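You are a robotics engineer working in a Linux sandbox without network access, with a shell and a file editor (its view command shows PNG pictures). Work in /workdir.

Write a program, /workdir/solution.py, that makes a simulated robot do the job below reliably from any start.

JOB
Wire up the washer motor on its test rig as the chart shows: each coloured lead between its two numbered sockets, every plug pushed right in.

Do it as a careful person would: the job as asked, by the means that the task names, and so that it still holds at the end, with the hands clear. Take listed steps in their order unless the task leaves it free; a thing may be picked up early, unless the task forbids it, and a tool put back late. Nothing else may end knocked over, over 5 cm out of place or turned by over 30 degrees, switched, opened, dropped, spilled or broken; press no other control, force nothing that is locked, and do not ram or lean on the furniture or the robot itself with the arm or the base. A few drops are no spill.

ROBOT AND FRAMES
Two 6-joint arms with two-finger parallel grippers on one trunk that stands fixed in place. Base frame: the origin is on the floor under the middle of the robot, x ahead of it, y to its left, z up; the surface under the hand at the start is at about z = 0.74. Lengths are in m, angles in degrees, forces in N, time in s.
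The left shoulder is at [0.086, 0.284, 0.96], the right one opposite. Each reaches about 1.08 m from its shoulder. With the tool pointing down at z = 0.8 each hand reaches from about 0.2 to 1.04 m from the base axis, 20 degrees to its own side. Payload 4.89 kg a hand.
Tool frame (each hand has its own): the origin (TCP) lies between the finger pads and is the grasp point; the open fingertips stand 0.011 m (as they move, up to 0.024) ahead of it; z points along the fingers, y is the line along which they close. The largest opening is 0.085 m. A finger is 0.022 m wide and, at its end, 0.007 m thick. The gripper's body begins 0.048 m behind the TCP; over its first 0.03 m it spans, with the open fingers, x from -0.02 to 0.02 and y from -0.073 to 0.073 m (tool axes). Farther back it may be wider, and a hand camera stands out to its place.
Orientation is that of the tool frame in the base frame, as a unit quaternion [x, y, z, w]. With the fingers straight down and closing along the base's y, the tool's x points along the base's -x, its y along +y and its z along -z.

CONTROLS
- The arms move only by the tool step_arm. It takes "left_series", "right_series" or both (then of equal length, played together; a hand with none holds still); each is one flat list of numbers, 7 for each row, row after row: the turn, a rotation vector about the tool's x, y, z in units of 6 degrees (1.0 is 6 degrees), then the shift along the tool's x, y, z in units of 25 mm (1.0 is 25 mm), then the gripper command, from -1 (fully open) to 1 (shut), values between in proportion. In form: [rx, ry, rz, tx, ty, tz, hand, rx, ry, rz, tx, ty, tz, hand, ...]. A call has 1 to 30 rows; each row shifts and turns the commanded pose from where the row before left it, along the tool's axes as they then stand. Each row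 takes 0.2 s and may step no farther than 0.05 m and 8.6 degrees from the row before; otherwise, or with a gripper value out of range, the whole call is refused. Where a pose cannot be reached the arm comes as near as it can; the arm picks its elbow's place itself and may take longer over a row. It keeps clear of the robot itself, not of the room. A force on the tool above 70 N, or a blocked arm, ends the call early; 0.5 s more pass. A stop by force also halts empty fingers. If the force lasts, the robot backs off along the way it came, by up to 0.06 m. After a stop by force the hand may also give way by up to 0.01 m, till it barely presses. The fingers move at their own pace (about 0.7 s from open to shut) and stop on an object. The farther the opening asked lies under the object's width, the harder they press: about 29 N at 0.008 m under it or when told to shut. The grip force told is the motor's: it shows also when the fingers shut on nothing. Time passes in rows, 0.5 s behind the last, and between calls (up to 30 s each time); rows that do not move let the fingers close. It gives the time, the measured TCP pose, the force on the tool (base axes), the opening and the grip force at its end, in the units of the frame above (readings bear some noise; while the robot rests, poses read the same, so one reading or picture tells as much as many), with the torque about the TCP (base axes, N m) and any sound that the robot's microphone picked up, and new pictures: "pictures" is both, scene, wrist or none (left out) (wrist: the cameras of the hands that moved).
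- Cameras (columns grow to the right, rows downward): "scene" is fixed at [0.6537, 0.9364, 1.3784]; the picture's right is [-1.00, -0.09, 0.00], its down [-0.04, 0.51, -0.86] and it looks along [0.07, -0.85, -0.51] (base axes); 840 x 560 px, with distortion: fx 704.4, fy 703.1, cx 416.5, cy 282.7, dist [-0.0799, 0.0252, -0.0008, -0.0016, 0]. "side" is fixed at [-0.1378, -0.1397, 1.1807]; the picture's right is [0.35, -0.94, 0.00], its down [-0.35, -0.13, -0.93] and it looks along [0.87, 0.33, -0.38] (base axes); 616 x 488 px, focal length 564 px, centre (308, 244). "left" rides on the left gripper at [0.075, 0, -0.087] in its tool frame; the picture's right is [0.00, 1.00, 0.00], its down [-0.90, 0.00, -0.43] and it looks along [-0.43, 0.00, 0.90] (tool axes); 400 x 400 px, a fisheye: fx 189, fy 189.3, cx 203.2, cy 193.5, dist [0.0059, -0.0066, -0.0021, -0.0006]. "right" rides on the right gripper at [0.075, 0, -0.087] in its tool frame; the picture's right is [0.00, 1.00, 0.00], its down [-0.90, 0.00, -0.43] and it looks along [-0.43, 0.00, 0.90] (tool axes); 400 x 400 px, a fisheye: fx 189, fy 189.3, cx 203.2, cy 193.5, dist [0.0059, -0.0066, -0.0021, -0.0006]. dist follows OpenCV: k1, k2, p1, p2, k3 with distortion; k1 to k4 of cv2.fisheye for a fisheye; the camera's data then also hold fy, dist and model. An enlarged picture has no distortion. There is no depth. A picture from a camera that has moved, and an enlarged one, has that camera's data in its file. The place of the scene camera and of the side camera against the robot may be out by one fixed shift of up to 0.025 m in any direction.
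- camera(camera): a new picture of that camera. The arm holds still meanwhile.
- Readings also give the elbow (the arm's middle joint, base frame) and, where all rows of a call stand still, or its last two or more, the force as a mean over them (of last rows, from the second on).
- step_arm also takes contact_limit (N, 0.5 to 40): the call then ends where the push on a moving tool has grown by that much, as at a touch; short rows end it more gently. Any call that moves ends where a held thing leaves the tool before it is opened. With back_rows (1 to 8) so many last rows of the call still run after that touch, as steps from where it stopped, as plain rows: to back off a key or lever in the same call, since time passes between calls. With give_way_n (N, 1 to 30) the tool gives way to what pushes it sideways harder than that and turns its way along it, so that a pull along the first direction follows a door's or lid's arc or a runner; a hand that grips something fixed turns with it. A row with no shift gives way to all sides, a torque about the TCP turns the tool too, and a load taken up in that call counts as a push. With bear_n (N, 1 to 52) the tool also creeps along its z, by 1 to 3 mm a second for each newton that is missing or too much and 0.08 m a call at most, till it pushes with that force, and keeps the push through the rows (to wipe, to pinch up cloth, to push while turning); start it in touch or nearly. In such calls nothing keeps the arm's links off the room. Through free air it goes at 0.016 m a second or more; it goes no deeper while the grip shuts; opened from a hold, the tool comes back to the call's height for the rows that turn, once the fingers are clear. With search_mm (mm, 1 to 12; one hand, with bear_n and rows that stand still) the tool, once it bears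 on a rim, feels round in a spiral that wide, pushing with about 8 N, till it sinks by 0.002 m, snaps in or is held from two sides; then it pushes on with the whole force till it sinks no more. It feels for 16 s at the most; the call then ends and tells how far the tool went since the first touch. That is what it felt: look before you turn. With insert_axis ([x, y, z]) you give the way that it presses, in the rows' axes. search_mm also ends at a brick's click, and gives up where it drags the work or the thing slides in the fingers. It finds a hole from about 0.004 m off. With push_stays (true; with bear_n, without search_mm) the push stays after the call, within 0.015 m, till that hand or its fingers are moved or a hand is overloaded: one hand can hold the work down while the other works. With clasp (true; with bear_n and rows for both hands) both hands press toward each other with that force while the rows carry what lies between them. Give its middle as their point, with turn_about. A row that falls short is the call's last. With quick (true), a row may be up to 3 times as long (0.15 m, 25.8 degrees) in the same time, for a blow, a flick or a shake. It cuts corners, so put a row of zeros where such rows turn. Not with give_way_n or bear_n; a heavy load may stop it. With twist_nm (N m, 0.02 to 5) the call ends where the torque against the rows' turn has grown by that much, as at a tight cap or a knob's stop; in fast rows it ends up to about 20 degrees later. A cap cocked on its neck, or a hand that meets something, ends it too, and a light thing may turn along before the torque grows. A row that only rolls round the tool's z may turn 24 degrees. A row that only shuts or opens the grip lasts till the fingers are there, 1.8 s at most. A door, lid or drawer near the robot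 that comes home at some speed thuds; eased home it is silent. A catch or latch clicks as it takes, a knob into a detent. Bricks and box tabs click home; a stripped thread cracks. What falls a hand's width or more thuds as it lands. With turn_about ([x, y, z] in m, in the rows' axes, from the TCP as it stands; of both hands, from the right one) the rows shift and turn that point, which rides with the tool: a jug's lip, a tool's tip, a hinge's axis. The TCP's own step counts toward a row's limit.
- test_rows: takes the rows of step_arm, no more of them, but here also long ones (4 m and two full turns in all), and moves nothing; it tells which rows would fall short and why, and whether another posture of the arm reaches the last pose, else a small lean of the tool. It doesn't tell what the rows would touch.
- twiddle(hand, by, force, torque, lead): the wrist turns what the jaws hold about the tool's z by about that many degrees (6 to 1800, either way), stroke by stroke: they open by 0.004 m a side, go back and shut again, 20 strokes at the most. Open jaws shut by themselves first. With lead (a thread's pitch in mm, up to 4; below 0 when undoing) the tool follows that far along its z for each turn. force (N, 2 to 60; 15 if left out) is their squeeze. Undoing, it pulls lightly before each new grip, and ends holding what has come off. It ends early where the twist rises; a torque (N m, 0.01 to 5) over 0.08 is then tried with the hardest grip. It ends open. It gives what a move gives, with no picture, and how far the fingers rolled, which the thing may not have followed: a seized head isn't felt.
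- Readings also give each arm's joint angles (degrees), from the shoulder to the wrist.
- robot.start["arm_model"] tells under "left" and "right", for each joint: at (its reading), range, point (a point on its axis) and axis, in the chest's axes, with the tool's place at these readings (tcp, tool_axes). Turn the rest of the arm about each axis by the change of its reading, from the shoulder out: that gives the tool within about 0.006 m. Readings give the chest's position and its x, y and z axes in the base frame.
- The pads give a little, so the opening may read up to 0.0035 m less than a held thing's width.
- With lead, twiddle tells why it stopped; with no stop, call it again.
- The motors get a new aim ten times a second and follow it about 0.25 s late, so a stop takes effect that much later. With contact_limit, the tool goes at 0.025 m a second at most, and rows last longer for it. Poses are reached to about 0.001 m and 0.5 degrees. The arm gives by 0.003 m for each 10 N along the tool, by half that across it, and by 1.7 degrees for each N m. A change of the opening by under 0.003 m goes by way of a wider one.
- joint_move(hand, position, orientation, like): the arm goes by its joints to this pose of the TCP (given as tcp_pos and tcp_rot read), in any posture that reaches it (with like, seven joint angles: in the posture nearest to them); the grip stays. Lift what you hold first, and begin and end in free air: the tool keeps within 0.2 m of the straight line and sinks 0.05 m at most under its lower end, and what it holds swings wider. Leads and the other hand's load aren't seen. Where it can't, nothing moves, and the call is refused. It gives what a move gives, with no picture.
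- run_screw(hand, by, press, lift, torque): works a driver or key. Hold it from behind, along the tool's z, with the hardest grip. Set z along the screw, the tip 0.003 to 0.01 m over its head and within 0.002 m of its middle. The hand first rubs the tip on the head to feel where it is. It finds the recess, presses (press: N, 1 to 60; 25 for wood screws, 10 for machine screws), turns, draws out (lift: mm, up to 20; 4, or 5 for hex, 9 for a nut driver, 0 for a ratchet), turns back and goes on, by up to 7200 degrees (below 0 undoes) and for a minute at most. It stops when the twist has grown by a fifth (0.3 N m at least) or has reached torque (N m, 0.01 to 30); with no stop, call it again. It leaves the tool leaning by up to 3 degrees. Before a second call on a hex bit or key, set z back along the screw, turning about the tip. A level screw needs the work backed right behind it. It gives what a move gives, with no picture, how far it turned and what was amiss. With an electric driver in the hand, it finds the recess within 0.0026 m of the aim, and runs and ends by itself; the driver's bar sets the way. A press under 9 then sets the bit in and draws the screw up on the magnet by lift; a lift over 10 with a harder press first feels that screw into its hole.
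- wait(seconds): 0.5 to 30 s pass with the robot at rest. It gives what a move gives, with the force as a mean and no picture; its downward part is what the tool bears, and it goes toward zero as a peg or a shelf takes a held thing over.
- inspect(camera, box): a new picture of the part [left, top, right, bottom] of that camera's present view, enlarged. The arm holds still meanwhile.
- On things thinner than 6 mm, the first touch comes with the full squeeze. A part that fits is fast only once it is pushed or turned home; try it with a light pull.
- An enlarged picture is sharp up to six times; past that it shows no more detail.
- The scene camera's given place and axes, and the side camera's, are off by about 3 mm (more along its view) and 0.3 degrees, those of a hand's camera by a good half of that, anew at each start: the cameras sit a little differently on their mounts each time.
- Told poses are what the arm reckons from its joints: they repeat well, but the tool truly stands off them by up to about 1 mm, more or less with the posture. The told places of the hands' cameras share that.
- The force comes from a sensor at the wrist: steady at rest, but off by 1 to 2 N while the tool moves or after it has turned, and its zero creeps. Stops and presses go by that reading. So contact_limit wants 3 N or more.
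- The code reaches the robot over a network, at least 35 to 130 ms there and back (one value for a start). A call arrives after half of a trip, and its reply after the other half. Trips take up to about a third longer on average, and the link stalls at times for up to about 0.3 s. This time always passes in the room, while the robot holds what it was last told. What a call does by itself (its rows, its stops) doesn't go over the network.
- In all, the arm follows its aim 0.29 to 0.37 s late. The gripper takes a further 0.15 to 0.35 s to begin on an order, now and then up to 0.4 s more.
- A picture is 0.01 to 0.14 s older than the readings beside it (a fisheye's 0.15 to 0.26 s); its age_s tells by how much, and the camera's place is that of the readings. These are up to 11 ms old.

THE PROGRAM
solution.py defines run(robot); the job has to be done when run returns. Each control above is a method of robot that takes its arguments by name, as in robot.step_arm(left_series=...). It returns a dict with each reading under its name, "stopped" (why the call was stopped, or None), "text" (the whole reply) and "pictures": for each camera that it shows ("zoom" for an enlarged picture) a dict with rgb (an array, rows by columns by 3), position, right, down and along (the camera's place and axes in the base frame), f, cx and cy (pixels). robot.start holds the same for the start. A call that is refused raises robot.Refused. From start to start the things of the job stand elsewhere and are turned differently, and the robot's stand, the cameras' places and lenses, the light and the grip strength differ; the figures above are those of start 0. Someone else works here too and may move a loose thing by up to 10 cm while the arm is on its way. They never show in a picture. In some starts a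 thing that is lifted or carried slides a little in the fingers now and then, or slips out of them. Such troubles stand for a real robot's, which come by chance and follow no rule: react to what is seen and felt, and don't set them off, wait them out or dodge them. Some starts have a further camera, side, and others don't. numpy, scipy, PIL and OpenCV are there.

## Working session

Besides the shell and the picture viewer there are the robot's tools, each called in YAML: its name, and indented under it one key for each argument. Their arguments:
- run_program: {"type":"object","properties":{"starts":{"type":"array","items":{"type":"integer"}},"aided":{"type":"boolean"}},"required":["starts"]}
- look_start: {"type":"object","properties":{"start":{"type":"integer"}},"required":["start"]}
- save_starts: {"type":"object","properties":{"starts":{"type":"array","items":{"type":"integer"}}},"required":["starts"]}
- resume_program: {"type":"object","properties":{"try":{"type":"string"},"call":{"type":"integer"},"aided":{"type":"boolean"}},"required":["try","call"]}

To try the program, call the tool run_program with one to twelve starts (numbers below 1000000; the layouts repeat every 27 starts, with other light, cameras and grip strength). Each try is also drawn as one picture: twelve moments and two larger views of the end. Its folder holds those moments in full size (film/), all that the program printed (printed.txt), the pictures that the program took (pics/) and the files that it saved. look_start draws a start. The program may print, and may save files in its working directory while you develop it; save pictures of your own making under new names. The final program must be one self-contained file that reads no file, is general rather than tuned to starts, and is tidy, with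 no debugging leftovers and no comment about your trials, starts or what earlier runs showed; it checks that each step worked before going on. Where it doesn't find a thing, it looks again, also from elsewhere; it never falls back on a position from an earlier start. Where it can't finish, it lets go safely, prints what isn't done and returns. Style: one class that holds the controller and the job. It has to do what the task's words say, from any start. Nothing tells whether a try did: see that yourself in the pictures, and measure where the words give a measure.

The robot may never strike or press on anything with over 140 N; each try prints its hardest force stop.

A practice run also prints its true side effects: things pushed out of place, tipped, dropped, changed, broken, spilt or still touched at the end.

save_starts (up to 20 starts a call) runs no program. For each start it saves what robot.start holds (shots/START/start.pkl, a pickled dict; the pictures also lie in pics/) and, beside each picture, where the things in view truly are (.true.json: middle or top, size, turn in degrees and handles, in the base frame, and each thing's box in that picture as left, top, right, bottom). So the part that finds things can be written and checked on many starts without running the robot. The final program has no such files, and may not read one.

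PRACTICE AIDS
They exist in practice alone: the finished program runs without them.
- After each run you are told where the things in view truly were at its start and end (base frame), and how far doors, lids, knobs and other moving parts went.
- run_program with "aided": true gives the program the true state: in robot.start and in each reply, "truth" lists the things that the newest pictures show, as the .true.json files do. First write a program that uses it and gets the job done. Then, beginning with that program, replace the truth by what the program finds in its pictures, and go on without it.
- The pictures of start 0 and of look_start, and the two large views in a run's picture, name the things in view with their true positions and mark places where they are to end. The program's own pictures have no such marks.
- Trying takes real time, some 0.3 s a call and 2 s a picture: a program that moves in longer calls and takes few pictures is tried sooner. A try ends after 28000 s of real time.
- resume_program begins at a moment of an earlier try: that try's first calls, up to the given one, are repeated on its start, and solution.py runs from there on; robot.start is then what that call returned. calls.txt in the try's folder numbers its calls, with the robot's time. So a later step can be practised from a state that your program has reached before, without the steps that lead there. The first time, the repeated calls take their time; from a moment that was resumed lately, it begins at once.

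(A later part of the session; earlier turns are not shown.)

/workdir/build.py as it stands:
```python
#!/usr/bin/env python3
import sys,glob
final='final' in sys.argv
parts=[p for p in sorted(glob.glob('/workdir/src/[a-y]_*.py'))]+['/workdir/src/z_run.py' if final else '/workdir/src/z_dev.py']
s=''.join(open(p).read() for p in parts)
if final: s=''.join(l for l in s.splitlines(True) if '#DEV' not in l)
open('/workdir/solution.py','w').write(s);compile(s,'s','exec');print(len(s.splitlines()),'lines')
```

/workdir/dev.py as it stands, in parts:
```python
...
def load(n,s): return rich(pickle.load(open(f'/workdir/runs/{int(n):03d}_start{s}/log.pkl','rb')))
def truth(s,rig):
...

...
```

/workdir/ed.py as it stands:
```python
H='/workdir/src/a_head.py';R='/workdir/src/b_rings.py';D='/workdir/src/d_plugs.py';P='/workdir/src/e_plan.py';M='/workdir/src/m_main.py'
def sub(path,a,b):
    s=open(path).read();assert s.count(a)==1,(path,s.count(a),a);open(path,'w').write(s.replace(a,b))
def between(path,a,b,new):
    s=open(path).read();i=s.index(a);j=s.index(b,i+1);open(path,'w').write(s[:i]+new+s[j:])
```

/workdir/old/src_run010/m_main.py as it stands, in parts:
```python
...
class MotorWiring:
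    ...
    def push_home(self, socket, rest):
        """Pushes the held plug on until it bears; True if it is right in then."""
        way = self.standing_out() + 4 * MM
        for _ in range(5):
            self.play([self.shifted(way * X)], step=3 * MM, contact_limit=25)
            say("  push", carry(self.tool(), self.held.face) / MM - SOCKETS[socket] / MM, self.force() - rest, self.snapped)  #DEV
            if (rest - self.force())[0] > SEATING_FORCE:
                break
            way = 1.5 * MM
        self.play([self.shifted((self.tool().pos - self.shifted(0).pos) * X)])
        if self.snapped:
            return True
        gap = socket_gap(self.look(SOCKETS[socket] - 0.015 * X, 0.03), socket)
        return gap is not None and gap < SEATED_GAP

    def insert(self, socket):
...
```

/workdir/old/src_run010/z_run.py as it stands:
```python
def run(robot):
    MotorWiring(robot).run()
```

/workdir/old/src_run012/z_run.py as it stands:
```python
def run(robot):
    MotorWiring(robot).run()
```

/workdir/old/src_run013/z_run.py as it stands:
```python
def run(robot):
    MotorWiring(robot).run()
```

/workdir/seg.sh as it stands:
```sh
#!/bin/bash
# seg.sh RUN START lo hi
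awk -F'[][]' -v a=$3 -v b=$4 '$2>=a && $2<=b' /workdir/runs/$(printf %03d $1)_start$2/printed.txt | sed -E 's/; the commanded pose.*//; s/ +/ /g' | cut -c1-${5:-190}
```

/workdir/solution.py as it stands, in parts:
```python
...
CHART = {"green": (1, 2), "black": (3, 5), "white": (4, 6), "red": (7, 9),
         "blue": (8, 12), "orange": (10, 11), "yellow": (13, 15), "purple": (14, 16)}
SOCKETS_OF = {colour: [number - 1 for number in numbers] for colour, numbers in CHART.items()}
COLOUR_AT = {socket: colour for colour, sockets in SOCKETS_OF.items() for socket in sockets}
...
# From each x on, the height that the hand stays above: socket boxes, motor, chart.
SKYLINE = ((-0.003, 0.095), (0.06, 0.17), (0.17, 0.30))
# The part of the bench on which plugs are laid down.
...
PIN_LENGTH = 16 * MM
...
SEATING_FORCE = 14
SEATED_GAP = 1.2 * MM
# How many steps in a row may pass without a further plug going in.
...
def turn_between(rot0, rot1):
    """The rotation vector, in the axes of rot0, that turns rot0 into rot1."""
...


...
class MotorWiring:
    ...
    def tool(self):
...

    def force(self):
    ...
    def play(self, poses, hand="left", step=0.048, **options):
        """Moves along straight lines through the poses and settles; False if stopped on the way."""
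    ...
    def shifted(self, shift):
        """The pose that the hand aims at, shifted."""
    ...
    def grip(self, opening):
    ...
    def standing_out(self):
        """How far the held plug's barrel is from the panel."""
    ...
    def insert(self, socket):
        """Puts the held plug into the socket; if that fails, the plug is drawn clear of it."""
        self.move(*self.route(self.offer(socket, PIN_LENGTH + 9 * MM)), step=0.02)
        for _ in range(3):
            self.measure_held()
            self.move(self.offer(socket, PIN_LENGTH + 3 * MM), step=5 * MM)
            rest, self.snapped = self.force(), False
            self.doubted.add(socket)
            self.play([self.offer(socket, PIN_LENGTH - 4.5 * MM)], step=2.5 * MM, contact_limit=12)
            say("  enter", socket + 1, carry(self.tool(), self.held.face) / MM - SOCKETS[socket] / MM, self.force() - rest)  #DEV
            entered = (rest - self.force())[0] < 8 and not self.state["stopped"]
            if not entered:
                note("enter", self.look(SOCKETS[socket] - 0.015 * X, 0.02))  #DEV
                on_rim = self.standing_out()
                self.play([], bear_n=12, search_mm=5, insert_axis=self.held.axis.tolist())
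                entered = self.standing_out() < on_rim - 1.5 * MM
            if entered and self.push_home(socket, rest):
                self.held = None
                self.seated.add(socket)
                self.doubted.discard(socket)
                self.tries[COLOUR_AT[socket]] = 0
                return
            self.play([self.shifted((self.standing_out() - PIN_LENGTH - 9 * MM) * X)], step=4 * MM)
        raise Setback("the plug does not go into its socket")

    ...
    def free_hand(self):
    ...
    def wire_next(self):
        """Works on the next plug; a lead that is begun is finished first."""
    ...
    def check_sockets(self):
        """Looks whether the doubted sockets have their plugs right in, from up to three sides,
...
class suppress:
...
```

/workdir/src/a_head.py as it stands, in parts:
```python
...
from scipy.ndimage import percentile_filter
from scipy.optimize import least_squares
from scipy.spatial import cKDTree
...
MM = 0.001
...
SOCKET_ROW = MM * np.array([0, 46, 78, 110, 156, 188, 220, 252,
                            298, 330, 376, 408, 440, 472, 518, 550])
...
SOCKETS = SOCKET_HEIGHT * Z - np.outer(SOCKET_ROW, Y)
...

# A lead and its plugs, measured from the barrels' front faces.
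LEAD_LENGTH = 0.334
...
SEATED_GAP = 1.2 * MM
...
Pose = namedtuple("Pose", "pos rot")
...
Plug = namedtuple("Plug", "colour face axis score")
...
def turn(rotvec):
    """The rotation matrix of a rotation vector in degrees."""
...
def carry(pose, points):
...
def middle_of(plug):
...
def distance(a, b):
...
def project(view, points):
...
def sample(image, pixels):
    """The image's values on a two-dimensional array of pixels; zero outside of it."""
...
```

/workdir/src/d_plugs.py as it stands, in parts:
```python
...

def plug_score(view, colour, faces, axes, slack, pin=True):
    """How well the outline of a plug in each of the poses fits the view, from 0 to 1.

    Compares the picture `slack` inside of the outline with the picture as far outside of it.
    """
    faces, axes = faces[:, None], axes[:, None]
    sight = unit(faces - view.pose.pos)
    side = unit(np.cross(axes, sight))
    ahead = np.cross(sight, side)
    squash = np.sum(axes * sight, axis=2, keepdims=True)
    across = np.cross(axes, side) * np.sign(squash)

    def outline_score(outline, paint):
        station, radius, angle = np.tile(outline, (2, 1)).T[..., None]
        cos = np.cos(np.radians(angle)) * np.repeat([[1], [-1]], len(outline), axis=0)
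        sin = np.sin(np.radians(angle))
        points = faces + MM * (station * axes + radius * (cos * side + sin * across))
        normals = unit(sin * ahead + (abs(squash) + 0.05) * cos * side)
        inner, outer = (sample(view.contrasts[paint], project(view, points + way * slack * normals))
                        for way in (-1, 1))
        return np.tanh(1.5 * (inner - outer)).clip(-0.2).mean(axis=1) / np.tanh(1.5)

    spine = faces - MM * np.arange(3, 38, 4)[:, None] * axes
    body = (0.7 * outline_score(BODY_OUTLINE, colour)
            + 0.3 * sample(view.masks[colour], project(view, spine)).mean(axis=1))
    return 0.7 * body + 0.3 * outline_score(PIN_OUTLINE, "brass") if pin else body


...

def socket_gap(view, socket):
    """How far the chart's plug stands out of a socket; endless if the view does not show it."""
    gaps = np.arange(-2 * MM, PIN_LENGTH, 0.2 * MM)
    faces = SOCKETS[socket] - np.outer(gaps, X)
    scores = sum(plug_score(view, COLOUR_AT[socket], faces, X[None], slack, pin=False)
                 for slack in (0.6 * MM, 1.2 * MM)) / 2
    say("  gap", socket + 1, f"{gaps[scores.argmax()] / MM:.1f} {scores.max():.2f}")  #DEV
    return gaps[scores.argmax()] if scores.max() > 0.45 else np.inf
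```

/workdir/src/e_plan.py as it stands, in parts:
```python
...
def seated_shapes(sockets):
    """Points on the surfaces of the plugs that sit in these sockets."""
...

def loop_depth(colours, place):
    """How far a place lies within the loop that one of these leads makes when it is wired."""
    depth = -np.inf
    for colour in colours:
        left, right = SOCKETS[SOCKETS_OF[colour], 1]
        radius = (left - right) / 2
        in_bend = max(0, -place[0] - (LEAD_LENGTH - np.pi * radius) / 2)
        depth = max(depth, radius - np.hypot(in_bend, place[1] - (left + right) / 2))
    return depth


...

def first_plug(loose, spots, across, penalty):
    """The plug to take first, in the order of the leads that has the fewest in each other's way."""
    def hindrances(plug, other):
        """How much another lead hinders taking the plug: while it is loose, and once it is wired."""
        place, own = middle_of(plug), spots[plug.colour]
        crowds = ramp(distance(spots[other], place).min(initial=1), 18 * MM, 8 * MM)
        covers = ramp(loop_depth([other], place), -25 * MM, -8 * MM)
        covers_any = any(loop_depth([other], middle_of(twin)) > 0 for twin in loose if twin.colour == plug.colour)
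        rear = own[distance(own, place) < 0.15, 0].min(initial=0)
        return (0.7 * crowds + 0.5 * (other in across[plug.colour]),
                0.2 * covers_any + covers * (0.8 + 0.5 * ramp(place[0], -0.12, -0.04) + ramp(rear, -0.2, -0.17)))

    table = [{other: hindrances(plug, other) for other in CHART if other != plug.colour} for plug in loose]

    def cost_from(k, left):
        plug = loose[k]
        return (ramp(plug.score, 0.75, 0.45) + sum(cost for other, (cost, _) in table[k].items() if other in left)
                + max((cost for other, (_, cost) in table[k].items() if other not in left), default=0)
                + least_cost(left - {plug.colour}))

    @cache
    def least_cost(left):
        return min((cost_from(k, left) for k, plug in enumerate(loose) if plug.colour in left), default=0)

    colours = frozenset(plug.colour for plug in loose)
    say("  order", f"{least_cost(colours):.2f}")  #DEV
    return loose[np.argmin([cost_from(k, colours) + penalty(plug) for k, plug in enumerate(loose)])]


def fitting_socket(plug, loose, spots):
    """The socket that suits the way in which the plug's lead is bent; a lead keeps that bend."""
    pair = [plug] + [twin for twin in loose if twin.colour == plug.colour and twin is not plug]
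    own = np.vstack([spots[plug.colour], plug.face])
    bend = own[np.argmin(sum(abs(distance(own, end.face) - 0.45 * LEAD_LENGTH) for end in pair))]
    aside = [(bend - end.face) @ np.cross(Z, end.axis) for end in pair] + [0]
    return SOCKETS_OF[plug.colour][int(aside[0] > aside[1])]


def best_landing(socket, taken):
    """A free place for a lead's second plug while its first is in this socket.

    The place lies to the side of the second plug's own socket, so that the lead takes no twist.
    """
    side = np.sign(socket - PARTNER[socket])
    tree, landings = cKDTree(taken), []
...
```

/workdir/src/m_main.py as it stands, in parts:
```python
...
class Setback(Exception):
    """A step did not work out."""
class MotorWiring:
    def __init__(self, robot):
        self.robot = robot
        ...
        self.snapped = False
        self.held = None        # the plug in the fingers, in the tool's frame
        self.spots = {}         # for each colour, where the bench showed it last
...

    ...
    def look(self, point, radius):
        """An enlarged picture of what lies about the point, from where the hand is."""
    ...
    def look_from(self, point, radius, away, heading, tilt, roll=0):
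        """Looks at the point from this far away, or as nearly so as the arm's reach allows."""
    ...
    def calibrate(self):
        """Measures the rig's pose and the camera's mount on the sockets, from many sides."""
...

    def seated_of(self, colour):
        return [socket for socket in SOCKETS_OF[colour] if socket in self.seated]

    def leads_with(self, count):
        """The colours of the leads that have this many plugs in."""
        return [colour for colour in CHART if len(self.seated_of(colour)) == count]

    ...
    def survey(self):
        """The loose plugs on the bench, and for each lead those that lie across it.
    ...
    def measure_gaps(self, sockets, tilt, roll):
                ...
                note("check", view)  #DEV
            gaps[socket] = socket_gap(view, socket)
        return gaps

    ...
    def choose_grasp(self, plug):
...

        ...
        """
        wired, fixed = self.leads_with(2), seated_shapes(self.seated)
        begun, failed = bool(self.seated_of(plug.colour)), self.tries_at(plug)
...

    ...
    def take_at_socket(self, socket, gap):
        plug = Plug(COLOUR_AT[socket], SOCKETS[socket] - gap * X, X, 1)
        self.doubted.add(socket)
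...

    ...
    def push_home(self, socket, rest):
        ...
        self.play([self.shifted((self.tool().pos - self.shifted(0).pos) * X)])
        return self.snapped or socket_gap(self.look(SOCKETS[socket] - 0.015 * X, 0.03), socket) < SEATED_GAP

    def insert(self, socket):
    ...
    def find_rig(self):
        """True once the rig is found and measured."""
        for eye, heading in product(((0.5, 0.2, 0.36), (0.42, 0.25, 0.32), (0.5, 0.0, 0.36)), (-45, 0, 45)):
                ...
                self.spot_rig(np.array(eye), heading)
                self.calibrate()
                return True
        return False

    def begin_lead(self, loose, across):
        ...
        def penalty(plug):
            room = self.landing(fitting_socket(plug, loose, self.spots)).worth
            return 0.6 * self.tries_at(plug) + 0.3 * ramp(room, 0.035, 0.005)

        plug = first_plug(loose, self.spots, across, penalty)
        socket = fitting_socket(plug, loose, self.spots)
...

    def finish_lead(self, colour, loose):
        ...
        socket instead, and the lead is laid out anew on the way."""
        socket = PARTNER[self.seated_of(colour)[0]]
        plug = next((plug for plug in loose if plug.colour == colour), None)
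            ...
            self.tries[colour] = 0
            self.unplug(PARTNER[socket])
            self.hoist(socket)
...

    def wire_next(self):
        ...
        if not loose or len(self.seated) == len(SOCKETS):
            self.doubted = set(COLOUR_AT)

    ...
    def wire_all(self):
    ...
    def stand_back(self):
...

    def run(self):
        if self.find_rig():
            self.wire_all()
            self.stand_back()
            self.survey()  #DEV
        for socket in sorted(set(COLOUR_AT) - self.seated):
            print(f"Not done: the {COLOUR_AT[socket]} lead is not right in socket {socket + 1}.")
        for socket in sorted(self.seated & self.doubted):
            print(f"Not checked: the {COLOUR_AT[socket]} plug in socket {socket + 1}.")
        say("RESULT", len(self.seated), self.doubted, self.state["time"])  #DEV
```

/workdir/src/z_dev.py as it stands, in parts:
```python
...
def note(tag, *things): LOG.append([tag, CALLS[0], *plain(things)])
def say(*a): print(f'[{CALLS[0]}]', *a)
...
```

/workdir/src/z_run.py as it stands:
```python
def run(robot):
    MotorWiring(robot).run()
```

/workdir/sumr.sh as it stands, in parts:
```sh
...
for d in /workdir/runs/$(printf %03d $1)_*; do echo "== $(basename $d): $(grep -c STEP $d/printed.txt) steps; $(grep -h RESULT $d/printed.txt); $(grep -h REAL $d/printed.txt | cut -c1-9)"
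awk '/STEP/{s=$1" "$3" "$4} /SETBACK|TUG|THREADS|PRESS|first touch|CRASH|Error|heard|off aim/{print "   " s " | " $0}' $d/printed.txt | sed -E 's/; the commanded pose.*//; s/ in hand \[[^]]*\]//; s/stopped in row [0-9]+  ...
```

```bash
cd /workdir && python3 - <<'E'
from ed import *
sub(H,"from scipy.optimize import least_squares","from scipy.optimize import least_squares, linear_sum_assignment")
sub(H,"# A lead and its plugs, measured",'''# The wiring chart leans on a board behind the sockets. Its diagram has a dot for each socket,
# spaced as they are (in mm), and lines in these inks (as parts of the paper's white).
BEHIND_SOCKETS = np.array([0.25, -0.11, 0.2])
BOARD_LEAN = 30
DOT_ROW = np.round(0.68 * SOCKET_ROW / MM).astype(int)
DOT_RADIUS = 5
INKS = {"green": (0.25, 0.65, 0.35), "black": (0.2, 0.2, 0.2), "white": (1.0, 1.0, 1.0),
        "red": (0.8, 0.25, 0.25), "blue": (0.25, 0.42, 0.85), "orange": (1.0, 0.55, 0.28),
        "yellow": (1.0, 0.95, 0.3), "purple": (0.5, 0.33, 0.72)}
COLOURS = tuple(INKS)

# A lead and its plugs, measured''')
open('/workdir/src/b_s_chart.py','w').write('''# ---------------------------------------------------------------- reading the chart

def read_chart(view):
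    """For each colour, the two sockets whose dots its line joins; None if that is in doubt."""
    rows, cols = np.mgrid[-8:9, -12:DOT_ROW[-1] + 13]
    dots = np.uint8(np.hypot(rows, abs(cols[..., None] - DOT_ROW).min(axis=2)) > DOT_RADIUS)
    grid = MM * (np.arange(320, -320, -1)[:, None] * Y + np.arange(35, -55, -1)[:, None, None] * Z)
    fits = []
    for back, swing in product(np.linspace(-0.1, 0.1, 41), np.linspace(-15, 15, 21)):
        board = Pose(BEHIND_SOCKETS + back * X, turn(swing * Z) @ turn(BOARD_LEAN * Y))
        sheet = sample(view.rgb, project(view, carry(board, grid)))
        match = cv2.matchTemplate(sheet[:-20].max(axis=2), dots, cv2.TM_CCOEFF_NORMED)
        _, score, _, (col, row) = cv2.minMaxLoc(match)
        fits.append((score, sheet[row + 19:row + 26, col + 12:].mean(axis=0)))
    score, under_dots = max(fits, key=lambda fit: fit[0])
    inks = under_dots[DOT_ROW] / (under_dots[DOT_ROW + 11] + 1)
    misses = distance(inks, np.repeat(list(INKS.values()), 2, axis=0)[:, None])
    ends, sockets = linear_sum_assignment(misses)
    say("chart", f"{score:.2f} {misses[ends, sockets].max():.2f}", sockets + 1)  #DEV
    read_chart.inks = inks[sockets]  #DEV
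    if score < 0.65 or misses[ends, sockets].max() > 0.45:
        return None
    return dict(zip(COLOURS, np.sort(sockets.reshape(-1, 2)).tolist()))


''')
for p in (H,D,P,M):
    s=open(p).read();s=s.replace("in CHART","in COLOURS").replace("*CHART","*COLOURS");open(p,'w').write(s)
sub(D,'''def socket_gap(view, socket):
    """How far the chart's plug stands out of a socket; endless if the view does not show it."""''','''def socket_gap(view, socket, colour):
    """How far a plug of this colour stands out of a socket; endless if the view shows none."""''')
sub(D,"plug_score(view, COLOUR_AT[socket], faces","plug_score(view, colour, faces")
sub(P,'''def loop_depth(colours, place):
    """How far a place lies within the loop that one of these leads makes when it is wired."""
    depth = -np.inf
    for colour in colours:
        left, right = SOCKETS[SOCKETS_OF[colour], 1]''','''def loop_depth(pairs, place):
    """How far a place lies within the loop that a lead makes between one of these pairs of sockets."""
    depth = -np.inf
    for pair in pairs:
        left, right = SOCKETS[pair, 1]''')
sub(P,"def first_plug(loose, spots","def first_plug(chart, loose, spots")
sub(P,"loop_depth([other], place)","loop_depth([chart[other]], place)")
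sub(P,"loop_depth([other], middle_of(twin))","loop_depth([chart[other]], middle_of(twin))")
sub(P,"def fitting_socket(plug, loose, spots)","def fitting_socket(chart, plug, loose, spots)")
sub(P,"SOCKETS_OF[plug.colour][","chart[plug.colour][")
sub(P,"def best_landing(socket, taken)","def best_landing(socket, partner, taken)")
sub(P,"PARTNER[socket]","partner")
s=open(M).read()
s=s.replace("SOCKETS_OF[colour]","self.chart[colour]").replace("COLOUR_AT[socket]","self.colour_at(socket)").replace("PARTNER[socket]","self.partner(socket)").replace("PARTNER[self.seated_of(colour)[0]]","self.partner(*self.seated_of(colour))")
open(M,'w').write(s)
sub(M,"        self.held = None        # the plug","        self.chart = None       # for each colour, its two sockets\n        self.held = None        # the plug")
sub(M,'''    def seated_of(self, colour):''','''    def study_chart(self):
        """Reads the wiring chart, if need be from other places and in wider views."""
        for radius, away, tilt in ((0.25, 0.45, 40), (0.3, 0.42, 30), (0.36, 0.5, 50)):
            view = self.look_from(BEHIND_SOCKETS, radius, away, 0, tilt)
            note("chart", view)  #DEV
            self.chart = read_chart(view)
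            if self.chart:
                return
        raise Setback("the chart could not be read")

    def colour_at(self, socket):
        return next(colour for colour in COLOURS if socket in self.chart[colour])

    def partner(self, socket):
        return sum(self.chart[self.colour_at(socket)]) - socket

    def seated_of(self, colour):''')
sub(M,"gaps[socket] = socket_gap(view, socket)","gaps[socket] = socket_gap(view, socket, self.colour_at(socket))")
sub(M,'''        return self.snapped or socket_gap(self.look(SOCKETS[socket] - 0.015 * X, 0.03), socket) < SEATED_GAP
''','''        if self.snapped:
            return True
        view = self.look(SOCKETS[socket] - 0.015 * X, 0.03)
        return socket_gap(view, socket, self.colour_at(socket)) < SEATED_GAP
''')
sub(M,"wired, fixed = self.leads_with(2), seated_shapes(self.seated)","wired, fixed = [self.chart[colour] for colour in self.leads_with(2)], seated_shapes(self.seated)")
sub(M,"        return best_landing(socket, np.vstack([self.spots[other] for other in COLOURS if other != colour] + failed))",
"        others = [self.spots[other] for other in COLOURS if other != colour]\n        return best_landing(socket, self.partner(socket), np.vstack(others + failed))")
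s=open(M).read();s=s.replace("fitting_socket(plug,","fitting_socket(self.chart, plug,").replace("first_plug(loose,","first_plug(self.chart, loose,");open(M,'w').write(s)
sub(M,'''"""True once the rig is found and measured."""''','''"""True once the rig is found and measured and its chart is read."""''')
sub(M,"                self.calibrate()\n","                self.calibrate()\n                self.study_chart()\n")
sub(M,"self.doubted = set(COLOUR_AT)","self.doubted = set(range(len(SOCKETS)))")
between(M,"    def run(self):",'        say("RESULT"','''    def run(self):
        if not self.find_rig():
            print("Not done: no lead is wired, as the sockets or the chart could not be made out.")
            return
        self.wire_all()
        self.stand_back()
        self.survey()  #DEV
        for socket in range(len(SOCKETS)):
            if socket not in self.seated:
                print(f"Not done: the {self.colour_at(socket)} lead is not right in socket {socket + 1}.")
            elif socket in self.doubted:
                print(f"Not checked: the {self.colour_at(socket)} plug in socket {socket + 1}.")
''')
E
git --version >/dev/null 2>&1; ls src; ./build.py && python3 - <<'E'
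from dev import *
I=[]
for s in (0,7,13):
    L=[e[2] for e in load(14,s) if e[0]=='chart']
    for v in L:
        t=time.time();c=read_chart(v)
        if c:I.append(S.read_chart.inks)
print(c,time.time()-t)
I=np.array(I).reshape(-1,8,2,3);print(I.mean((0,2)),I.std((0,2)))
E
```

```text
a_head.py
b_rings.py
b_s_chart.py
c_arm.py
d_plugs.py
e_plan.py
m_main.py
old_stage1.txt
z_dev.py
z_run.py
1235 lines
[0] chart 0.82 0.21 [ 2  1  5  3  6  4  9  7 12  8 10 11 15 13 16 14]
[0] chart 0.32 1.41 [14  2 13  1  6  4  9  7  8 11 10 12 15 16  5  3]
[0] chart 0.23 1.73 [ 4  6  1  2  7  3  8  5  9 12 10 11 13 15 16 14]
[0] chart 0.81 0.12 [ 2  1  3  5  6  4  9  7  8 12 10 11 15 13 14 16]
[0] chart 0.31 1.41 [14  2 11  1  6  4  9  7  8 13 10 12 15 16  3  5]
[0] chart 0.23 1.73 [ 7  8  1  2  5  6  9 10 12  3 11  4 15 13 16 14]
[0] chart 0.83 0.14 [ 2  1  5  3  4  6  7  9 12  8 11 10 15 13 14 16]
[0] chart 0.32 1.41 [14 13  2  1  6  4  7  9  8 12 10 11 16 15  3  5]
[0] chart 0.21 1.73 [ 7  8  1  2  6  3  9  5 12 10 11  4 13 15 16 14]
[0] chart 0.82 0.14 [ 1  2  3  5  6  4  7  9 12  8 10 11 13 15 16 14]
[0] chart 0.31 1.41 [14 13  1  2  6  4  7  9  8 12 10 11 15 16  5  3]
[0] chart 0.20 1.73 [ 7  8  1  2  5  6 10  9  3 12 11  4 15 13 14 16]
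[0] chart 0.85 0.16 [ 1  2  5  3  6  4  9  7 12  8 11 10 15 13 16 14]
[0] chart 0.30 1.41 [ 2 14  1 11  4  6  9  7  8 13 10 12 15 16  5  3]
[0] chart 0.23 1.73 [ 6  4  1  2  5  3  8  9 12  7 10 11 13 15 16 14]
[0] chart 0.83 0.17 [ 1  2  5  3  6  4  9  7  8 12 11 10 13 15 14 16]
[0] chart 0.29 1.41 [14  2 11  1  6  4  7  9  8 13 10 12 16 15  3  5]
[0] chart 0.22 1.73 [ 6  4  1  2  5  3  7  8 12  9 10 11 15 13 16 14]
None 3.8279104232788086
[[0.2906 0.5898 0.3529]
 [0.2113 0.2097 0.2076]
 [1.0322 1.0446 1.0661]
 [0.6985 0.2731 0.2674]
 [0.2826 0.4114 0.7401]
 [0.9351 0.5586 0.3378]
 [0.9909 0.9063 0.3847]
 [0.4741 0.3349 0.6761]] [[0.018  0.0227 0.0161]
 [0.0227 0.0183 0.0191]
 [0.042  0.0408 0.0452]
 [0.022  0.0114 0.0123]
 [0.0153 0.0142 0.0308]
 [0.0375 0.0212 0.0143]
 [0.0301 0.0287 0.0295]
 [0.016  0.0124 0.0234]]
```

```bash
cd /workdir && python3 - <<'E'
from ed import *
between(H,'INKS = {','COLOURS =','''INKS = {"green": (0.29, 0.59, 0.35), "black": (0.21, 0.21, 0.21), "white": (1.0, 1.0, 1.0),
        "red": (0.7, 0.27, 0.27), "blue": (0.28, 0.41, 0.74), "orange": (0.94, 0.56, 0.34),
        "yellow": (0.99, 0.91, 0.38), "purple": (0.47, 0.33, 0.68)}
''')
sub('/workdir/src/b_s_chart.py','score < 0.65','score < 0.6')
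sub('/workdir/src/b_s_chart.py','    read_chart.inks = inks[sockets]  #DEV\n','')
E
./build.py
cat > moved.py <<'E'
from dev import *
for d in sorted(glob.glob('runs/01[23]_*')):
    n,s=int(d[5:8]),int(d.split('start')[1]);L=load(n,s);rig=[e for e in L if e[0]=='rig'][-1][2]
    SV=[e for e in L if e[0]=='survey'];prev=[Plug(c,f,a,1) for c,f,a in truth(s,rig)];out=[]
    for e in SV:
        cur=[p for p in e[3] if p.score>.7]
        for c in COLOURS:
            A=[p for p in prev if p.colour==c];B=[p for p in cur if p.colour==c]
            if len(A)<2 or len(B)<2: continue
            if max(distance(a.face,b.face) for a in B for b in B)<.02: continue
            m=min(distance(a.face,b.face) for a in A for b in B)
            if m>.012: out.append(f"{e[1]}:{c}:{(np.mean([b.face for b in B],0)-np.mean([a.face for a in A],0))[:2].round(2)}")
        prev=cur
    print(n,s,*out)
E
python3 moved.py
```

```text
1234 lines
12 1
12 11 66:red:[0.03 0.  ]
12 12
12 14
12 15 122:red:[-0.05 -0.21] 419:orange:[0.02 0.01]
12 16
12 2 490:yellow:[-0.11  0.14]
12 6
12 9
13 18
13 19
13 20
13 21
13 22
13 23 525:red:[-0.08 -0.03]
13 24 381:green:[-0.07  0.01]
13 26
13 27 301:orange:[-0.03  0.02]
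13 30
13 31 245:white:[-0.16  0.06] 331:orange:[-0.06  0.02]
13 52
```

```bash
cd /workdir && cat > hack1.txt <<'E'

_push, _offer, _insert = MotorWiring.push_home, MotorWiring.offer, MotorWiring.insert
PLAN = [(2.5, 0, 0), (None, 2.5, 0), (5, 0, 0), (None, 0, -2.5), (9, 0, 0), (None, -3, 2.5)]
NOW = [(None, 0, 0)]
def push(self, socket, rest):
    if NOW[0][0] is None: return _push(self, socket, rest)
    for _ in range(4):
        self.play([self.shifted(0.7 * (self.standing_out() - NOW[0][0] * MM) * X)], step=2 * MM, contact_limit=25)
    say("HACK left out", self.standing_out() / MM, self.snapped)
    self.play([self.shifted((self.tool().pos - self.shifted(0).pos) * X)])
    return True
def offer(self, socket, gap):
    p = _offer(self, socket, gap)
    return Pose(p.pos + MM * np.array([0, *NOW[0][1:]]), p.rot)
def insert(self, socket):
    NOW[0] = PLAN.pop(0); say("HACK", NOW[0])
    try: _insert(self, socket)
    finally: NOW[0] = (None, 0, 0)
def wire_all(self):
    for k in range(9):
        with suppress(Setback):
            self.free_hand()
            if PLAN: self.wire_next()
    self.doubted = set(range(16))
    for k in range(5):
        with suppress(Setback):
            self.free_hand()
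            if self.doubted: self.check_sockets()
MotorWiring.push_home, MotorWiring.offer, MotorWiring.insert, MotorWiring.wire_all = push, offer, insert, wire_all
E
./build.py; cat hack1.txt >> solution.py
```

```text
1234 lines
```

run_program:
  starts: [5,8,10]

```text
start 5: the program ran to its end; ended at 584 s after 305 calls; force stops 0; side effects: none; picture: runs/015_start5/film.png
truly, at the start (base frame, m): green lead middle [0.775, 0.205, 0.744]; green plug middle [0.864, 0.216, 0.746], turned -96.0 degrees; green plug middle [0.859, 0.175, 0.746], turned -96.0 degrees; black lead middle [0.71, 0.414, 0.742]; black plug middle [0.784, 0.364, 0.746], turned -138.0 degrees; black plug middle [0.753, 0.336, 0.746], turned -138.0 degrees; white lead middle [0.568, 0.18, 0.743]; white plug middle [0.658, 0.186, 0.746], turned -100.0 degrees; white plug middle [0.651, 0.145, 0.746], turned -99.0 degrees; red lead middle [0.85, 0.376, 0.743]; red plug middle [0.884, 0.293, 0.746], turned -172.0 degrees; red plug middle [0.842, 0.287, 0.746], turned -172.0 degrees; blue lead middle [0.399, 0.054, 0.743]; blue plug middle [0.45, -0.02, 0.746], turned -159.0 degrees; blue plug middle [0.411, -0.035, 0.746], turned -159.0 degrees; orange lead middle [0.731, 0.168, 0.744]
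truly, at the end (base frame, m): green lead middle [0.769, 0.184, 0.744]; green plug middle [0.844, 0.221, 0.747], turned 125.0 degrees; green plug middle [0.854, 0.193, 0.746], turned 87.0 degrees; black lead middle [0.71, 0.414, 0.742]; black plug middle [0.784, 0.364, 0.746], turned -138.0 degrees; black plug middle [0.753, 0.336, 0.746], turned -138.0 degrees; white lead middle [0.715, 0.156, 0.753]; white plug middle [0.741, 0.272, 0.746], turned -35.0 degrees; white plug middle [0.808, 0.072, 0.78], turned -135.0 degrees; red lead middle [0.85, 0.376, 0.743]; red plug middle [0.884, 0.293, 0.746], turned -172.0 degrees; red plug middle [0.842, 0.287, 0.746], turned -172.0 degrees; blue lead middle [0.654, 0.025, 0.763]; blue plug middle [0.763, 0.027, 0.78], turned -135.0 degrees; blue plug middle [0.652, -0.084, 0.78], turned -135.0 degrees; orange lead middle [0.632, 0.015, 0.763]

start 8: the program ran to its end; ended at 576 s after 310 calls; force stops 0; side effects: none; picture: runs/015_start8/film.png
truly, at the start (base frame, m): green lead middle [0.879, 0.246, 0.744]; green plug middle [0.925, 0.168, 0.746], turned -163.0 degrees; green plug middle [0.885, 0.156, 0.746], turned -164.0 degrees; black lead middle [0.886, 0.264, 0.744]; black plug middle [0.977, 0.271, 0.746], turned -98.0 degrees; black plug middle [0.969, 0.229, 0.746], turned -100.0 degrees; white lead middle [0.794, 0.173, 0.743]; white plug middle [0.83, 0.091, 0.746], turned -170.0 degrees; white plug middle [0.789, 0.084, 0.746], turned -170.0 degrees; red lead middle [0.727, 0.297, 0.743]; red plug middle [0.817, 0.292, 0.746], turned -107.0 degrees; red plug middle [0.805, 0.251, 0.746], turned -107.0 degrees; blue lead middle [0.462, -0.16, 0.743]; blue plug middle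 [0.552, -0.164, 0.746], turned -106.0 degrees; blue plug middle [0.541, -0.204, 0.746], turned -106.0 degrees; orange lead middle [0.697, 0.117, 0.743]
truly, at the end (base frame, m): green lead middle [0.9, 0.213, 0.762]; green plug middle [0.976, 0.169, 0.78], turned -135.0 degrees; green plug middle [0.944, 0.137, 0.78], turned -135.0 degrees; black lead middle [0.834, 0.145, 0.761]; black plug middle [0.921, 0.114, 0.78], turned -135.0 degrees; black plug middle [0.866, 0.059, 0.78], turned -135.0 degrees; white lead middle [0.812, 0.123, 0.762]; white plug middle [0.898, 0.092, 0.78], turned -135.0 degrees; white plug middle [0.843, 0.037, 0.78], turned -135.0 degrees; red lead middle [0.727, 0.297, 0.743]; red plug middle [0.818, 0.296, 0.746], turned -102.0 degrees; red plug middle [0.805, 0.251, 0.746], turned -107.0 degrees; blue lead middle [0.462, -0.16, 0.743]; blue plug middle [0.552, -0.164, 0.746], turned -106.0 degrees; blue plug middle [0.541, -0.204, 0.746], turned -106.0 degrees; orange lead middle [0.697, 0.117, 0.743]

start 10: the program ran to its end; ended at 572 s after 285 calls; force stops 0; side effects: none; picture: runs/015_start10/film.png
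truly, at the start (base frame, m): green lead middle [0.726, 0.426, 0.743]; green plug middle [0.783, 0.356, 0.746], turned -154.0 degrees; green plug middle [0.745, 0.338, 0.746], turned -155.0 degrees; black lead middle [0.785, 0.509, 0.743]; black plug middle [0.875, 0.507, 0.746], turned -105.0 degrees; black plug middle [0.865, 0.466, 0.746], turned -105.0 degrees; white lead middle [0.734, 0.329, 0.743]; white plug middle [0.79, 0.258, 0.746], turned -156.0 degrees; white plug middle [0.751, 0.241, 0.746], turned -156.0 degrees; red lead middle [0.831, 0.439, 0.743]; red plug middle [0.918, 0.415, 0.746], turned -119.0 degrees; red plug middle [0.898, 0.378, 0.746], turned -119.0 degrees; blue lead middle [0.468, 0.001, 0.743]; blue plug middle [0.53, -0.043, 0.746], turned -117.0 degrees; blue plug middle [0.511, -0.08, 0.746], turned -117.0 degrees; orange lead middle [0.651, 0.274, 0.743]
truly, at the end (base frame, m): green lead middle [0.695, 0.363, 0.743]; green plug middle [0.789, 0.356, 0.746], turned -107.0 degrees; green plug middle [0.759, 0.299, 0.746], turned -120.0 degrees; black lead middle [0.833, 0.288, 0.766]; black plug middle [0.921, 0.256, 0.78], turned -135.0 degrees; black plug middle [0.866, 0.2, 0.78], turned -135.0 degrees; white lead middle [0.812, 0.265, 0.764]; white plug middle [0.898, 0.233, 0.78], turned -135.0 degrees; white plug middle [0.843, 0.178, 0.78], turned -135.0 degrees; red lead middle [0.831, 0.439, 0.743]; red plug middle [0.918, 0.415, 0.746], turned -119.0 degrees; red plug middle [0.898, 0.378, 0.746], turned -119.0 degrees; blue lead middle [0.711, 0.217, 0.754]; blue plug middle [0.798, 0.133, 0.78], turned -135.0 degrees; blue plug middle [0.593, 0.189, 0.746], turned 145.0 degrees; orange lead middle [0.651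, 0.274, 0.743]
```

```bash
cd /workdir && ./build.py; for s in 5 8 10; do echo == $s; grep -E "chart|HACK|enter|push|SETBACK|PRESS|text|CRASH|Error|gap .* 0\.[4-9]|gap .* 1\.0|RESULT" runs/015_start$s/printed.txt | sed -E 's/; the commanded pose.*//; s/ +/ /g' | cut -c1-150 | awk '/ gap /{printf "%s:%s(%s) ",$3,$4,$5;next}{print}'; done
```

```text
1234 lines
== 5
[28] chart 0.84 0.12 [ 2 1 5 3 4 6 7 9 12 8 11 10 15 13 14 16]
[51] HACK (2.5, 0, 0)
[55] enter 8 [-11.8 -0. -0.2] [-1.1 1.3 0.2]
[59] HACK left out 3.0208708964922883 False
[82] HACK (None, 2.5, 0)
[86] enter 12 [-13.2 1.2 -0.9] [-8.4 1.5 2.6]
[88] text: the left tool went since the first touch: [0.0085, -0.0107, 0.0009] | stopped in row 3 (left hand): it sank and bears again, or is held fro
[89] push [ 0.5 -0. -0.4] [-12.4 3. 2.2] True
[90] push [ 0.6 0. -0.4] [-15.3 3.1 3. ] True
[116] HACK (5, 0, 0)
[120] enter 10 [-11.1 -0.1 0.2] [-2.2 -1.9 0.8]
[124] HACK left out 5.625743230925007 False
[147] HACK (None, 0, -2.5)
[151] text: stopped in row 7 (left hand): the force on the tool changed by as much as was asked
[151] enter 11 [-15.5 -0.8 -3.6] [-3. 1.9 1. ]
[153] text: the left tool went since the first touch: [0.0112, -0.0114, 0.0039] | stopped in row 3 (left hand): it sank and bears again, or is held fr
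[154] push [ 0.1 -0.1 0.1] [-16.4 2.5 3.1] True
[180] HACK (9, 0, 0)
[184] enter 6 [-11.8 0.2 -0.6] [-0.1 -0.1 -1.8]
[188] HACK left out 9.232867366088193 False
[211] HACK (None, -3, 2.5)
[215] enter 4 [-14.8 -2.6 2.8] [-6.9 -5.2 1.3]
[216] push [-1.3 -2.6 -0.4] [-19.2 -5.5 -0.5] False
4:13.2(0.51) [222] enter 4 [-12.1 -3. 2.6] [-0.6 0.4 0.7]
[223] push [-1.5 -2.8 -0.5] [-16.5 0.1 -0.7] False
4:4.0(0.57) [227] SETBACK the plug sits badly in the fingers
[228] text: stopped in row 19 (left hand): the force on the tool changed by as much as was asked
4:0.4(0.19) 6:10.6(1.07) 8:3.6(0.99) 10:5.4(0.93) 11:-0.8(0.95) 12:-0.6(0.97) 6:10.6(0.94) 8:3.8(1.00) 10:5.6(0.96) 6:10.8(0.99) 8:3.8(0.99) 10:5.8(0.99) [266] PRESS 6
[271] push [-0.2 0.4 0.7] [-14.4 -1.1 2.7] True
[274] PRESS 8
[279] push [ 0.5 0.3 -0. ] [-13.2 -1.1 1.6] True
[280] push [ 0.6 0.4 -0.1] [-17. -2.8 3.9] True
[283] PRESS 10
[288] push [0.4 0.1 0.1] [-10.7 -1.4 0.9] True
[289] push [0.5 0. 0.1] [-16.3 -1.9 2.5] True
6:0.0(0.96) 8:-0.6(0.98) 10:-0.6(0.96) [305] RESULT 5 set() 583.6
== 8
[28] chart 0.84 0.27 [ 1 2 3 5 6 4 7 9 8 12 11 10 15 13 14 16]
[51] HACK (2.5, 0, 0)
[55] enter 2 [-11.6 0.1 0. ] [-0.5 -0.9 2.4]
[59] HACK left out 2.1333550164022093 False
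[82] HACK (None, 2.5, 0)
[86] enter 1 [-13.9 1.5 -0.4] [-8.2 -5.8 -2.6]
[88] text: the left tool went since the first touch: [0.0088, -0.0115, 0.0004] | stopped in row 3 (left hand): it sank and bears again, or is held fro
[89] push [ 0.5 0.4 -0.2] [-12.7 -5.7 -2.7] True
[90] push [ 0.5 0.5 -0.3] [-16.8 -6.9 -1.9] True
[116] HACK (5, 0, 0)
[120] enter 3 [-11.4 0.2 -0.7] [-0.6 -0.6 -1.2]
[124] HACK left out 5.217826636298339 False
[147] HACK (None, 0, -2.5)
[151] enter 5 [-13.3 0.4 -1.8] [-5.4 4.4 6. ]
[152] push [ 1.5 0.2 -1.4] [-15.1 3.3 8.1] True
[178] HACK (9, 0, 0)
[182] enter 6 [-12. -0.2 -0.8] [-2.9 3. 1.1]
[186] HACK left out 9.071877263354118 False
[209] HACK (None, -3, 2.5)
[213] enter 4 [-15. -2.4 2.5] [-10.3 -4.7 -3. ]
[215] text: the left tool went since the first touch: [0.0095, -0.0067, -0.0037] | stopped in row 3 (left hand): it sank and bears again, or is held f
[216] push [ 0.7 0.3 -1.1] [-10.7 -3.5 -2.6] True
[217] push [ 0.7 0.4 -1.1] [-15.5 -4.5 -1.6] True
1:-0.4(0.99) 2:2.2(1.00) 3:6.0(0.88) 4:-0.2(1.00) 5:-1.2(1.03) 6:11.2(0.96) 2:2.2(0.97) 3:6.4(1.04) 6:3.8(0.68) 2:2.2(0.99) 3:6.0(0.86) 6:11.4(1.06) [252] PRESS 2
[257] push [0.2 0.2 0.4] [-12.2 -1.1 1.5] True
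[258] push [0.3 0.2 0.1] [-15.8 -1.6 3.8] True
[261] PRESS 3
[266] push [ 0.3 0.1 -0.1] [-11.7 -1.8 -1. ] True
[267] push [ 0.2 0. -0.1] [-15.3 -2.8 0.6] True
[270] PRESS 6
[275] push [ 1.8 -0.1 0. ] [-10.3 -2.1 2.1] True
[276] push [ 2.3 -0. -0. ] [-11.1 -1.4 3.2] True
[277] push [3.3 0. 0. ] [-12.9 -2.3 2.8] True
[278] push [4.6 0. 0. ] [-13.1 -2.8 3.3] True
[279] push [4.7 0. 0.1] [-17.7 -2.3 3.9] True
2:-0.4(1.00) 3:-1.2(1.02) 6:3.2(0.89) 6:2.2(0.92) 6:2.6(1.07) [290] PRESS 6
[295] push [0.6 0.1 0.1] [-11.5 -1.8 3.1] True
[296] push [0.6 0.1 0.1] [-15.6 -1.4 3.7] True
6:0.6(0.95) [310] RESULT 6 set() 575.8
== 10
[28] chart 0.85 0.12 [ 2 1 3 5 6 4 9 7 8 12 11 10 15 13 16 14]
[51] HACK (2.5, 0, 0)
[55] enter 6 [-12. 0.1 0. ] [ 0.6 -0. 0.2]
[59] HACK left out 3.2961875527309434 False
[82] HACK (None, 2.5, 0)
[86] enter 4 [-14.9 2.7 -0. ] [-9.6 0.7 2. ]
[88] text: the left tool went since the first touch: [0.0092, -0.0125, 0.0003] | stopped in row 3 (left hand): it sank and bears again, or is held fro
[89] push [0.5 0.1 0.4] [-10.6 0.1 1.6] True
[90] push [0.6 0.2 0.4] [-16.2 0.2 2.3] True
[116] HACK (5, 0, 0)
[120] enter 3 [-12.1 0. -0.1] [-1.5 -0.1 -1.1]
[124] HACK left out 5.509294051198852 False
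[147] HACK (None, 0, -2.5)
[151] enter 5 [-13.6 -0.2 -2.6] [-4.5 -1.3 1.9]
[152] push [ 1.3 -0. -1.3] [-13.1 -2.5 6.4] True
[153] push [ 1.4 0.1 -1.3] [-19. -3.6 6.8] True
[179] HACK (9, 0, 0)
[183] enter 8 [-11.9 0.3 -0.1] [-1.6 -0.6 2. ]
[187] HACK left out 8.58588783605543 False
[210] HACK (None, -3, 2.5)
[210] SETBACK the plug sits badly in the fingers
3:6.2(1.01) 4:0.6(1.02) 5:-0.4(1.04) 6:4.2(1.05) 8:9.8(0.99) 3:6.2(1.01) 6:4.2(0.98) 8:10.0(1.00) 3:5.6(0.83) 6:4.4(1.07) 8:10.2(0.88) [245] PRESS 3
[250] push [0.3 0. 0.1] [-10.5 -2.5 1. ] True
[251] push [ 0.4 -0. 0.2] [-15.3 -3. 1.7] True
[254] PRESS 6
[259] push [ 0.1 -0. 0. ] [-12.4 -1.2 3. ] True
[260] push [0.2 0. 0.1] [-15.6 -2. 3.3] True
[263] PRESS 8
[268] push [-0.2 0.1 0.2] [-12.9 -1.9 3.2] True
[269] push [-0.2 0.1 0.2] [-15.5 -2. 3.8] True
3:-0.4(1.06) 6:0.4(1.04) 8:0.0(0.97) [285] RESULT 5 set() 571.7
```

```bash
cd /workdir && ./seg.sh 15 10 190 215; ./seg.sh 13 31 217 240; python3 - <<'E'
import re,glob,numpy as np,collections
G=collections.defaultdict(list);EN=[]
for f in glob.glob('runs/01[23]_*/printed.txt'):
    t=open(f).read()
    for s,g,sc in re.findall(r'gap (\d+) (\S+) (\S+)',t): G[int(s)].append((float(g),float(sc)))
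    for a,b in re.findall(r'enter \d+ \[([^]]*)\] \[([^]]*)\]',t): EN.append([float(x) for x in (a+' '+b).split()])
for s in sorted(G):
    a=np.array([x for x in G[s] if x[1]>.4]);print(s,len(a),a.mean(0).round(2),a.min(0),a.max(0))
EN=np.array(EN);print(len(EN));print(np.percentile(EN,[0,1,5,50,95,99,100],axis=0).round(1))
E
```

```text
[198] STEP blue 1 [-182.1 -336.3 5.5] score 0.86 loose 11+5 t 414.9
[206] plug [-180.9 -337.3 5.3] head -65 pitch -1 score 0.99 cost 0.28 open 18 in hand [-14.8 0. 23.5] tilt 9 
[208] hover [-0.1 0. 0. ] 1.00
[209] down [ 0.7 -0.2 0.3] [-0.5 1.5 -0.7]
[210] shut 0.0116 29.0 [-0.5 1.3 -0.6]
[210] HACK (None, -3, 2.5)
[210] SETBACK the plug sits badly in the fingers
[215] gap 1 -2.0 0.00
[215] gap 2 -2.0 0.00
[215] gap 3 6.2 1.01
[217] order 0.80
[217] STEP white 0 [ -30.1 -194.4 5.5] score 1.01 loose 10+6 t 411.2
[225] plug [ -32.3 -194.7 6.9] head 4 pitch -1 score 1.03 cost 0.42 open 18 in hand [-14.5 0. 25.7] tilt 14 
[227] hover [-0. 0.3 -0.3] 1.07
[228] down [ 0.1 0.1 -0.2] [-0.6 -0.4 -0.6]
[229] shut 0.0115 23.8 [-1. -0.7 -0.2]
[229] hoist [-195. -190. 5.5] 4 48
[234] held [-1.1 0.2 -1.2] [-0.2 0.2 5. ] 0.91 w 0.0115
[234] SETBACK the plug sits badly in the fingers
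[235] text: stopped in row 18 (left hand): the force on the tool changed by as much as was asked
1 21 [-0.46  0.98] [-0.8   0.85] [0.2 1. ]
2 21 [-0.38  0.99] [-0.8   0.94] [0.2 1. ]
3 21 [-0.79  1.  ] [-1.2   0.95] [-0.2   1.04]
4 21 [0.31 0.98] [-0.8   0.87] [1.   1.04]
5 21 [-0.52  1.04] [-1.    0.99] [0.   1.06]
6 21 [0.32 1.07] [-0.8   1.04] [1.   1.07]
7 21 [-0.28  0.97] [-0.6   0.91] [0.2  0.98]
8 21 [-0.23  0.98] [-0.6   0.96] [0.2  0.99]
9 21 [-0.26  0.97] [-0.6   0.94] [0.2  0.98]
10 21 [-0.44  0.93] [-0.8   0.88] [0.   0.96]
11 21 [-0.4   0.94] [-0.8   0.88] [0.   0.96]
12 21 [-0.27  0.97] [-0.6   0.95] [0.2  0.99]
13 21 [-0.41  0.94] [-1.    0.85] [0.2  0.99]
14 21 [-0.06  0.99] [-0.6   0.97] [0.4 1. ]
15 21 [-0.34  0.94] [-1.   0.9] [0.   0.97]
16 21 [-0.17  0.98] [-0.8   0.89] [0.4 1. ]
336
[[-12.7  -0.6  -1.2  -6.4  -8.6  -6.9]
 [-12.6  -0.4  -1.2  -4.2  -7.9  -5.2]
 [-12.3  -0.3  -0.8  -3.2  -3.4  -2.8]
 [-11.8   0.    0.   -1.   -0.2   0.6]
 [-11.3   0.3   0.6   1.3   3.7   3.3]
 [-11.1   0.5   0.8   2.1   6.2   5.5]
 [-11.    0.6   0.9   3.5   8.6  10.6]]
```

```bash
cd /workdir && python3 - <<'E'
from ed import *
sub(H,"SKYLINE = ((-0.003, 0.095)","SKYLINE = ((-0.0015, 0.095)")
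sub(H,"SEATED_GAP = 1.2 * MM","SEATED_GAP = 1.5 * MM")
sub(M,'''            entered = (rest - self.force())[0] < 8 and not self.state["stopped"]
''','''            entered = (not self.state["stopped"] and (rest - self.force())[0] < 8
                       and self.standing_out() < PIN_LENGTH - 2.5 * MM)
''')
E
cat > hack2.txt <<'E'

_hoist, _insert, _move, _init = MotorWiring.hoist, MotorWiring.insert, MotorWiring.move, MotorWiring.__init__
ST = dict(h=0, i=0, arm=None)
def init(self, robot):
    _init(self, robot)
    ST['r'] = r = np.random.default_rng(int(abs(self.state['left_tcp_pos'][0] + 7 * self.state['left_tcp_pos'][1]) * 1e5))
    ST['H'] = set(r.choice(10, 3, replace=False)); ST['I'] = set(r.choice(17, 2, replace=False))
def move(self, *poses, **kw):
    if ST['arm'] is not None:
        ST['arm'] -= 1
        if ST['arm'] < 0:
            ST['arm'] = None
            k = len(poses) - 1 if len(poses) < 3 else len(poses) - 2
            a = poses[k - 1] if k else self.shifted(0); b = poses[k]; f = ST['r'].uniform(0.2, 1)
            self.play([*poses[:k], Pose(a.pos + f * (b.pos - a.pos), a.rot @ turn(f * turn_between(a.rot, b.rot)))], **kw)
            self.grip(0.025); self.grip(0)
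            raise Setback(f"HACK DROP at {self.tool().pos / MM}")
    _move(self, *poses, **kw)
def hoist(self, socket):
    if ST['h'] in ST['H']: ST['arm'] = ST['r'].choice([0, 0, 1])
    ST['h'] += 1; _hoist(self, socket)
def insert(self, socket):
    if ST['i'] in ST['I']: ST['arm'] = 0
    ST['i'] += 1; _insert(self, socket)
MotorWiring.hoist, MotorWiring.insert, MotorWiring.move, MotorWiring.__init__ = hoist, insert, move, init
E
./build.py; cat hack2.txt >> solution.py
```

```text
1235 lines
```

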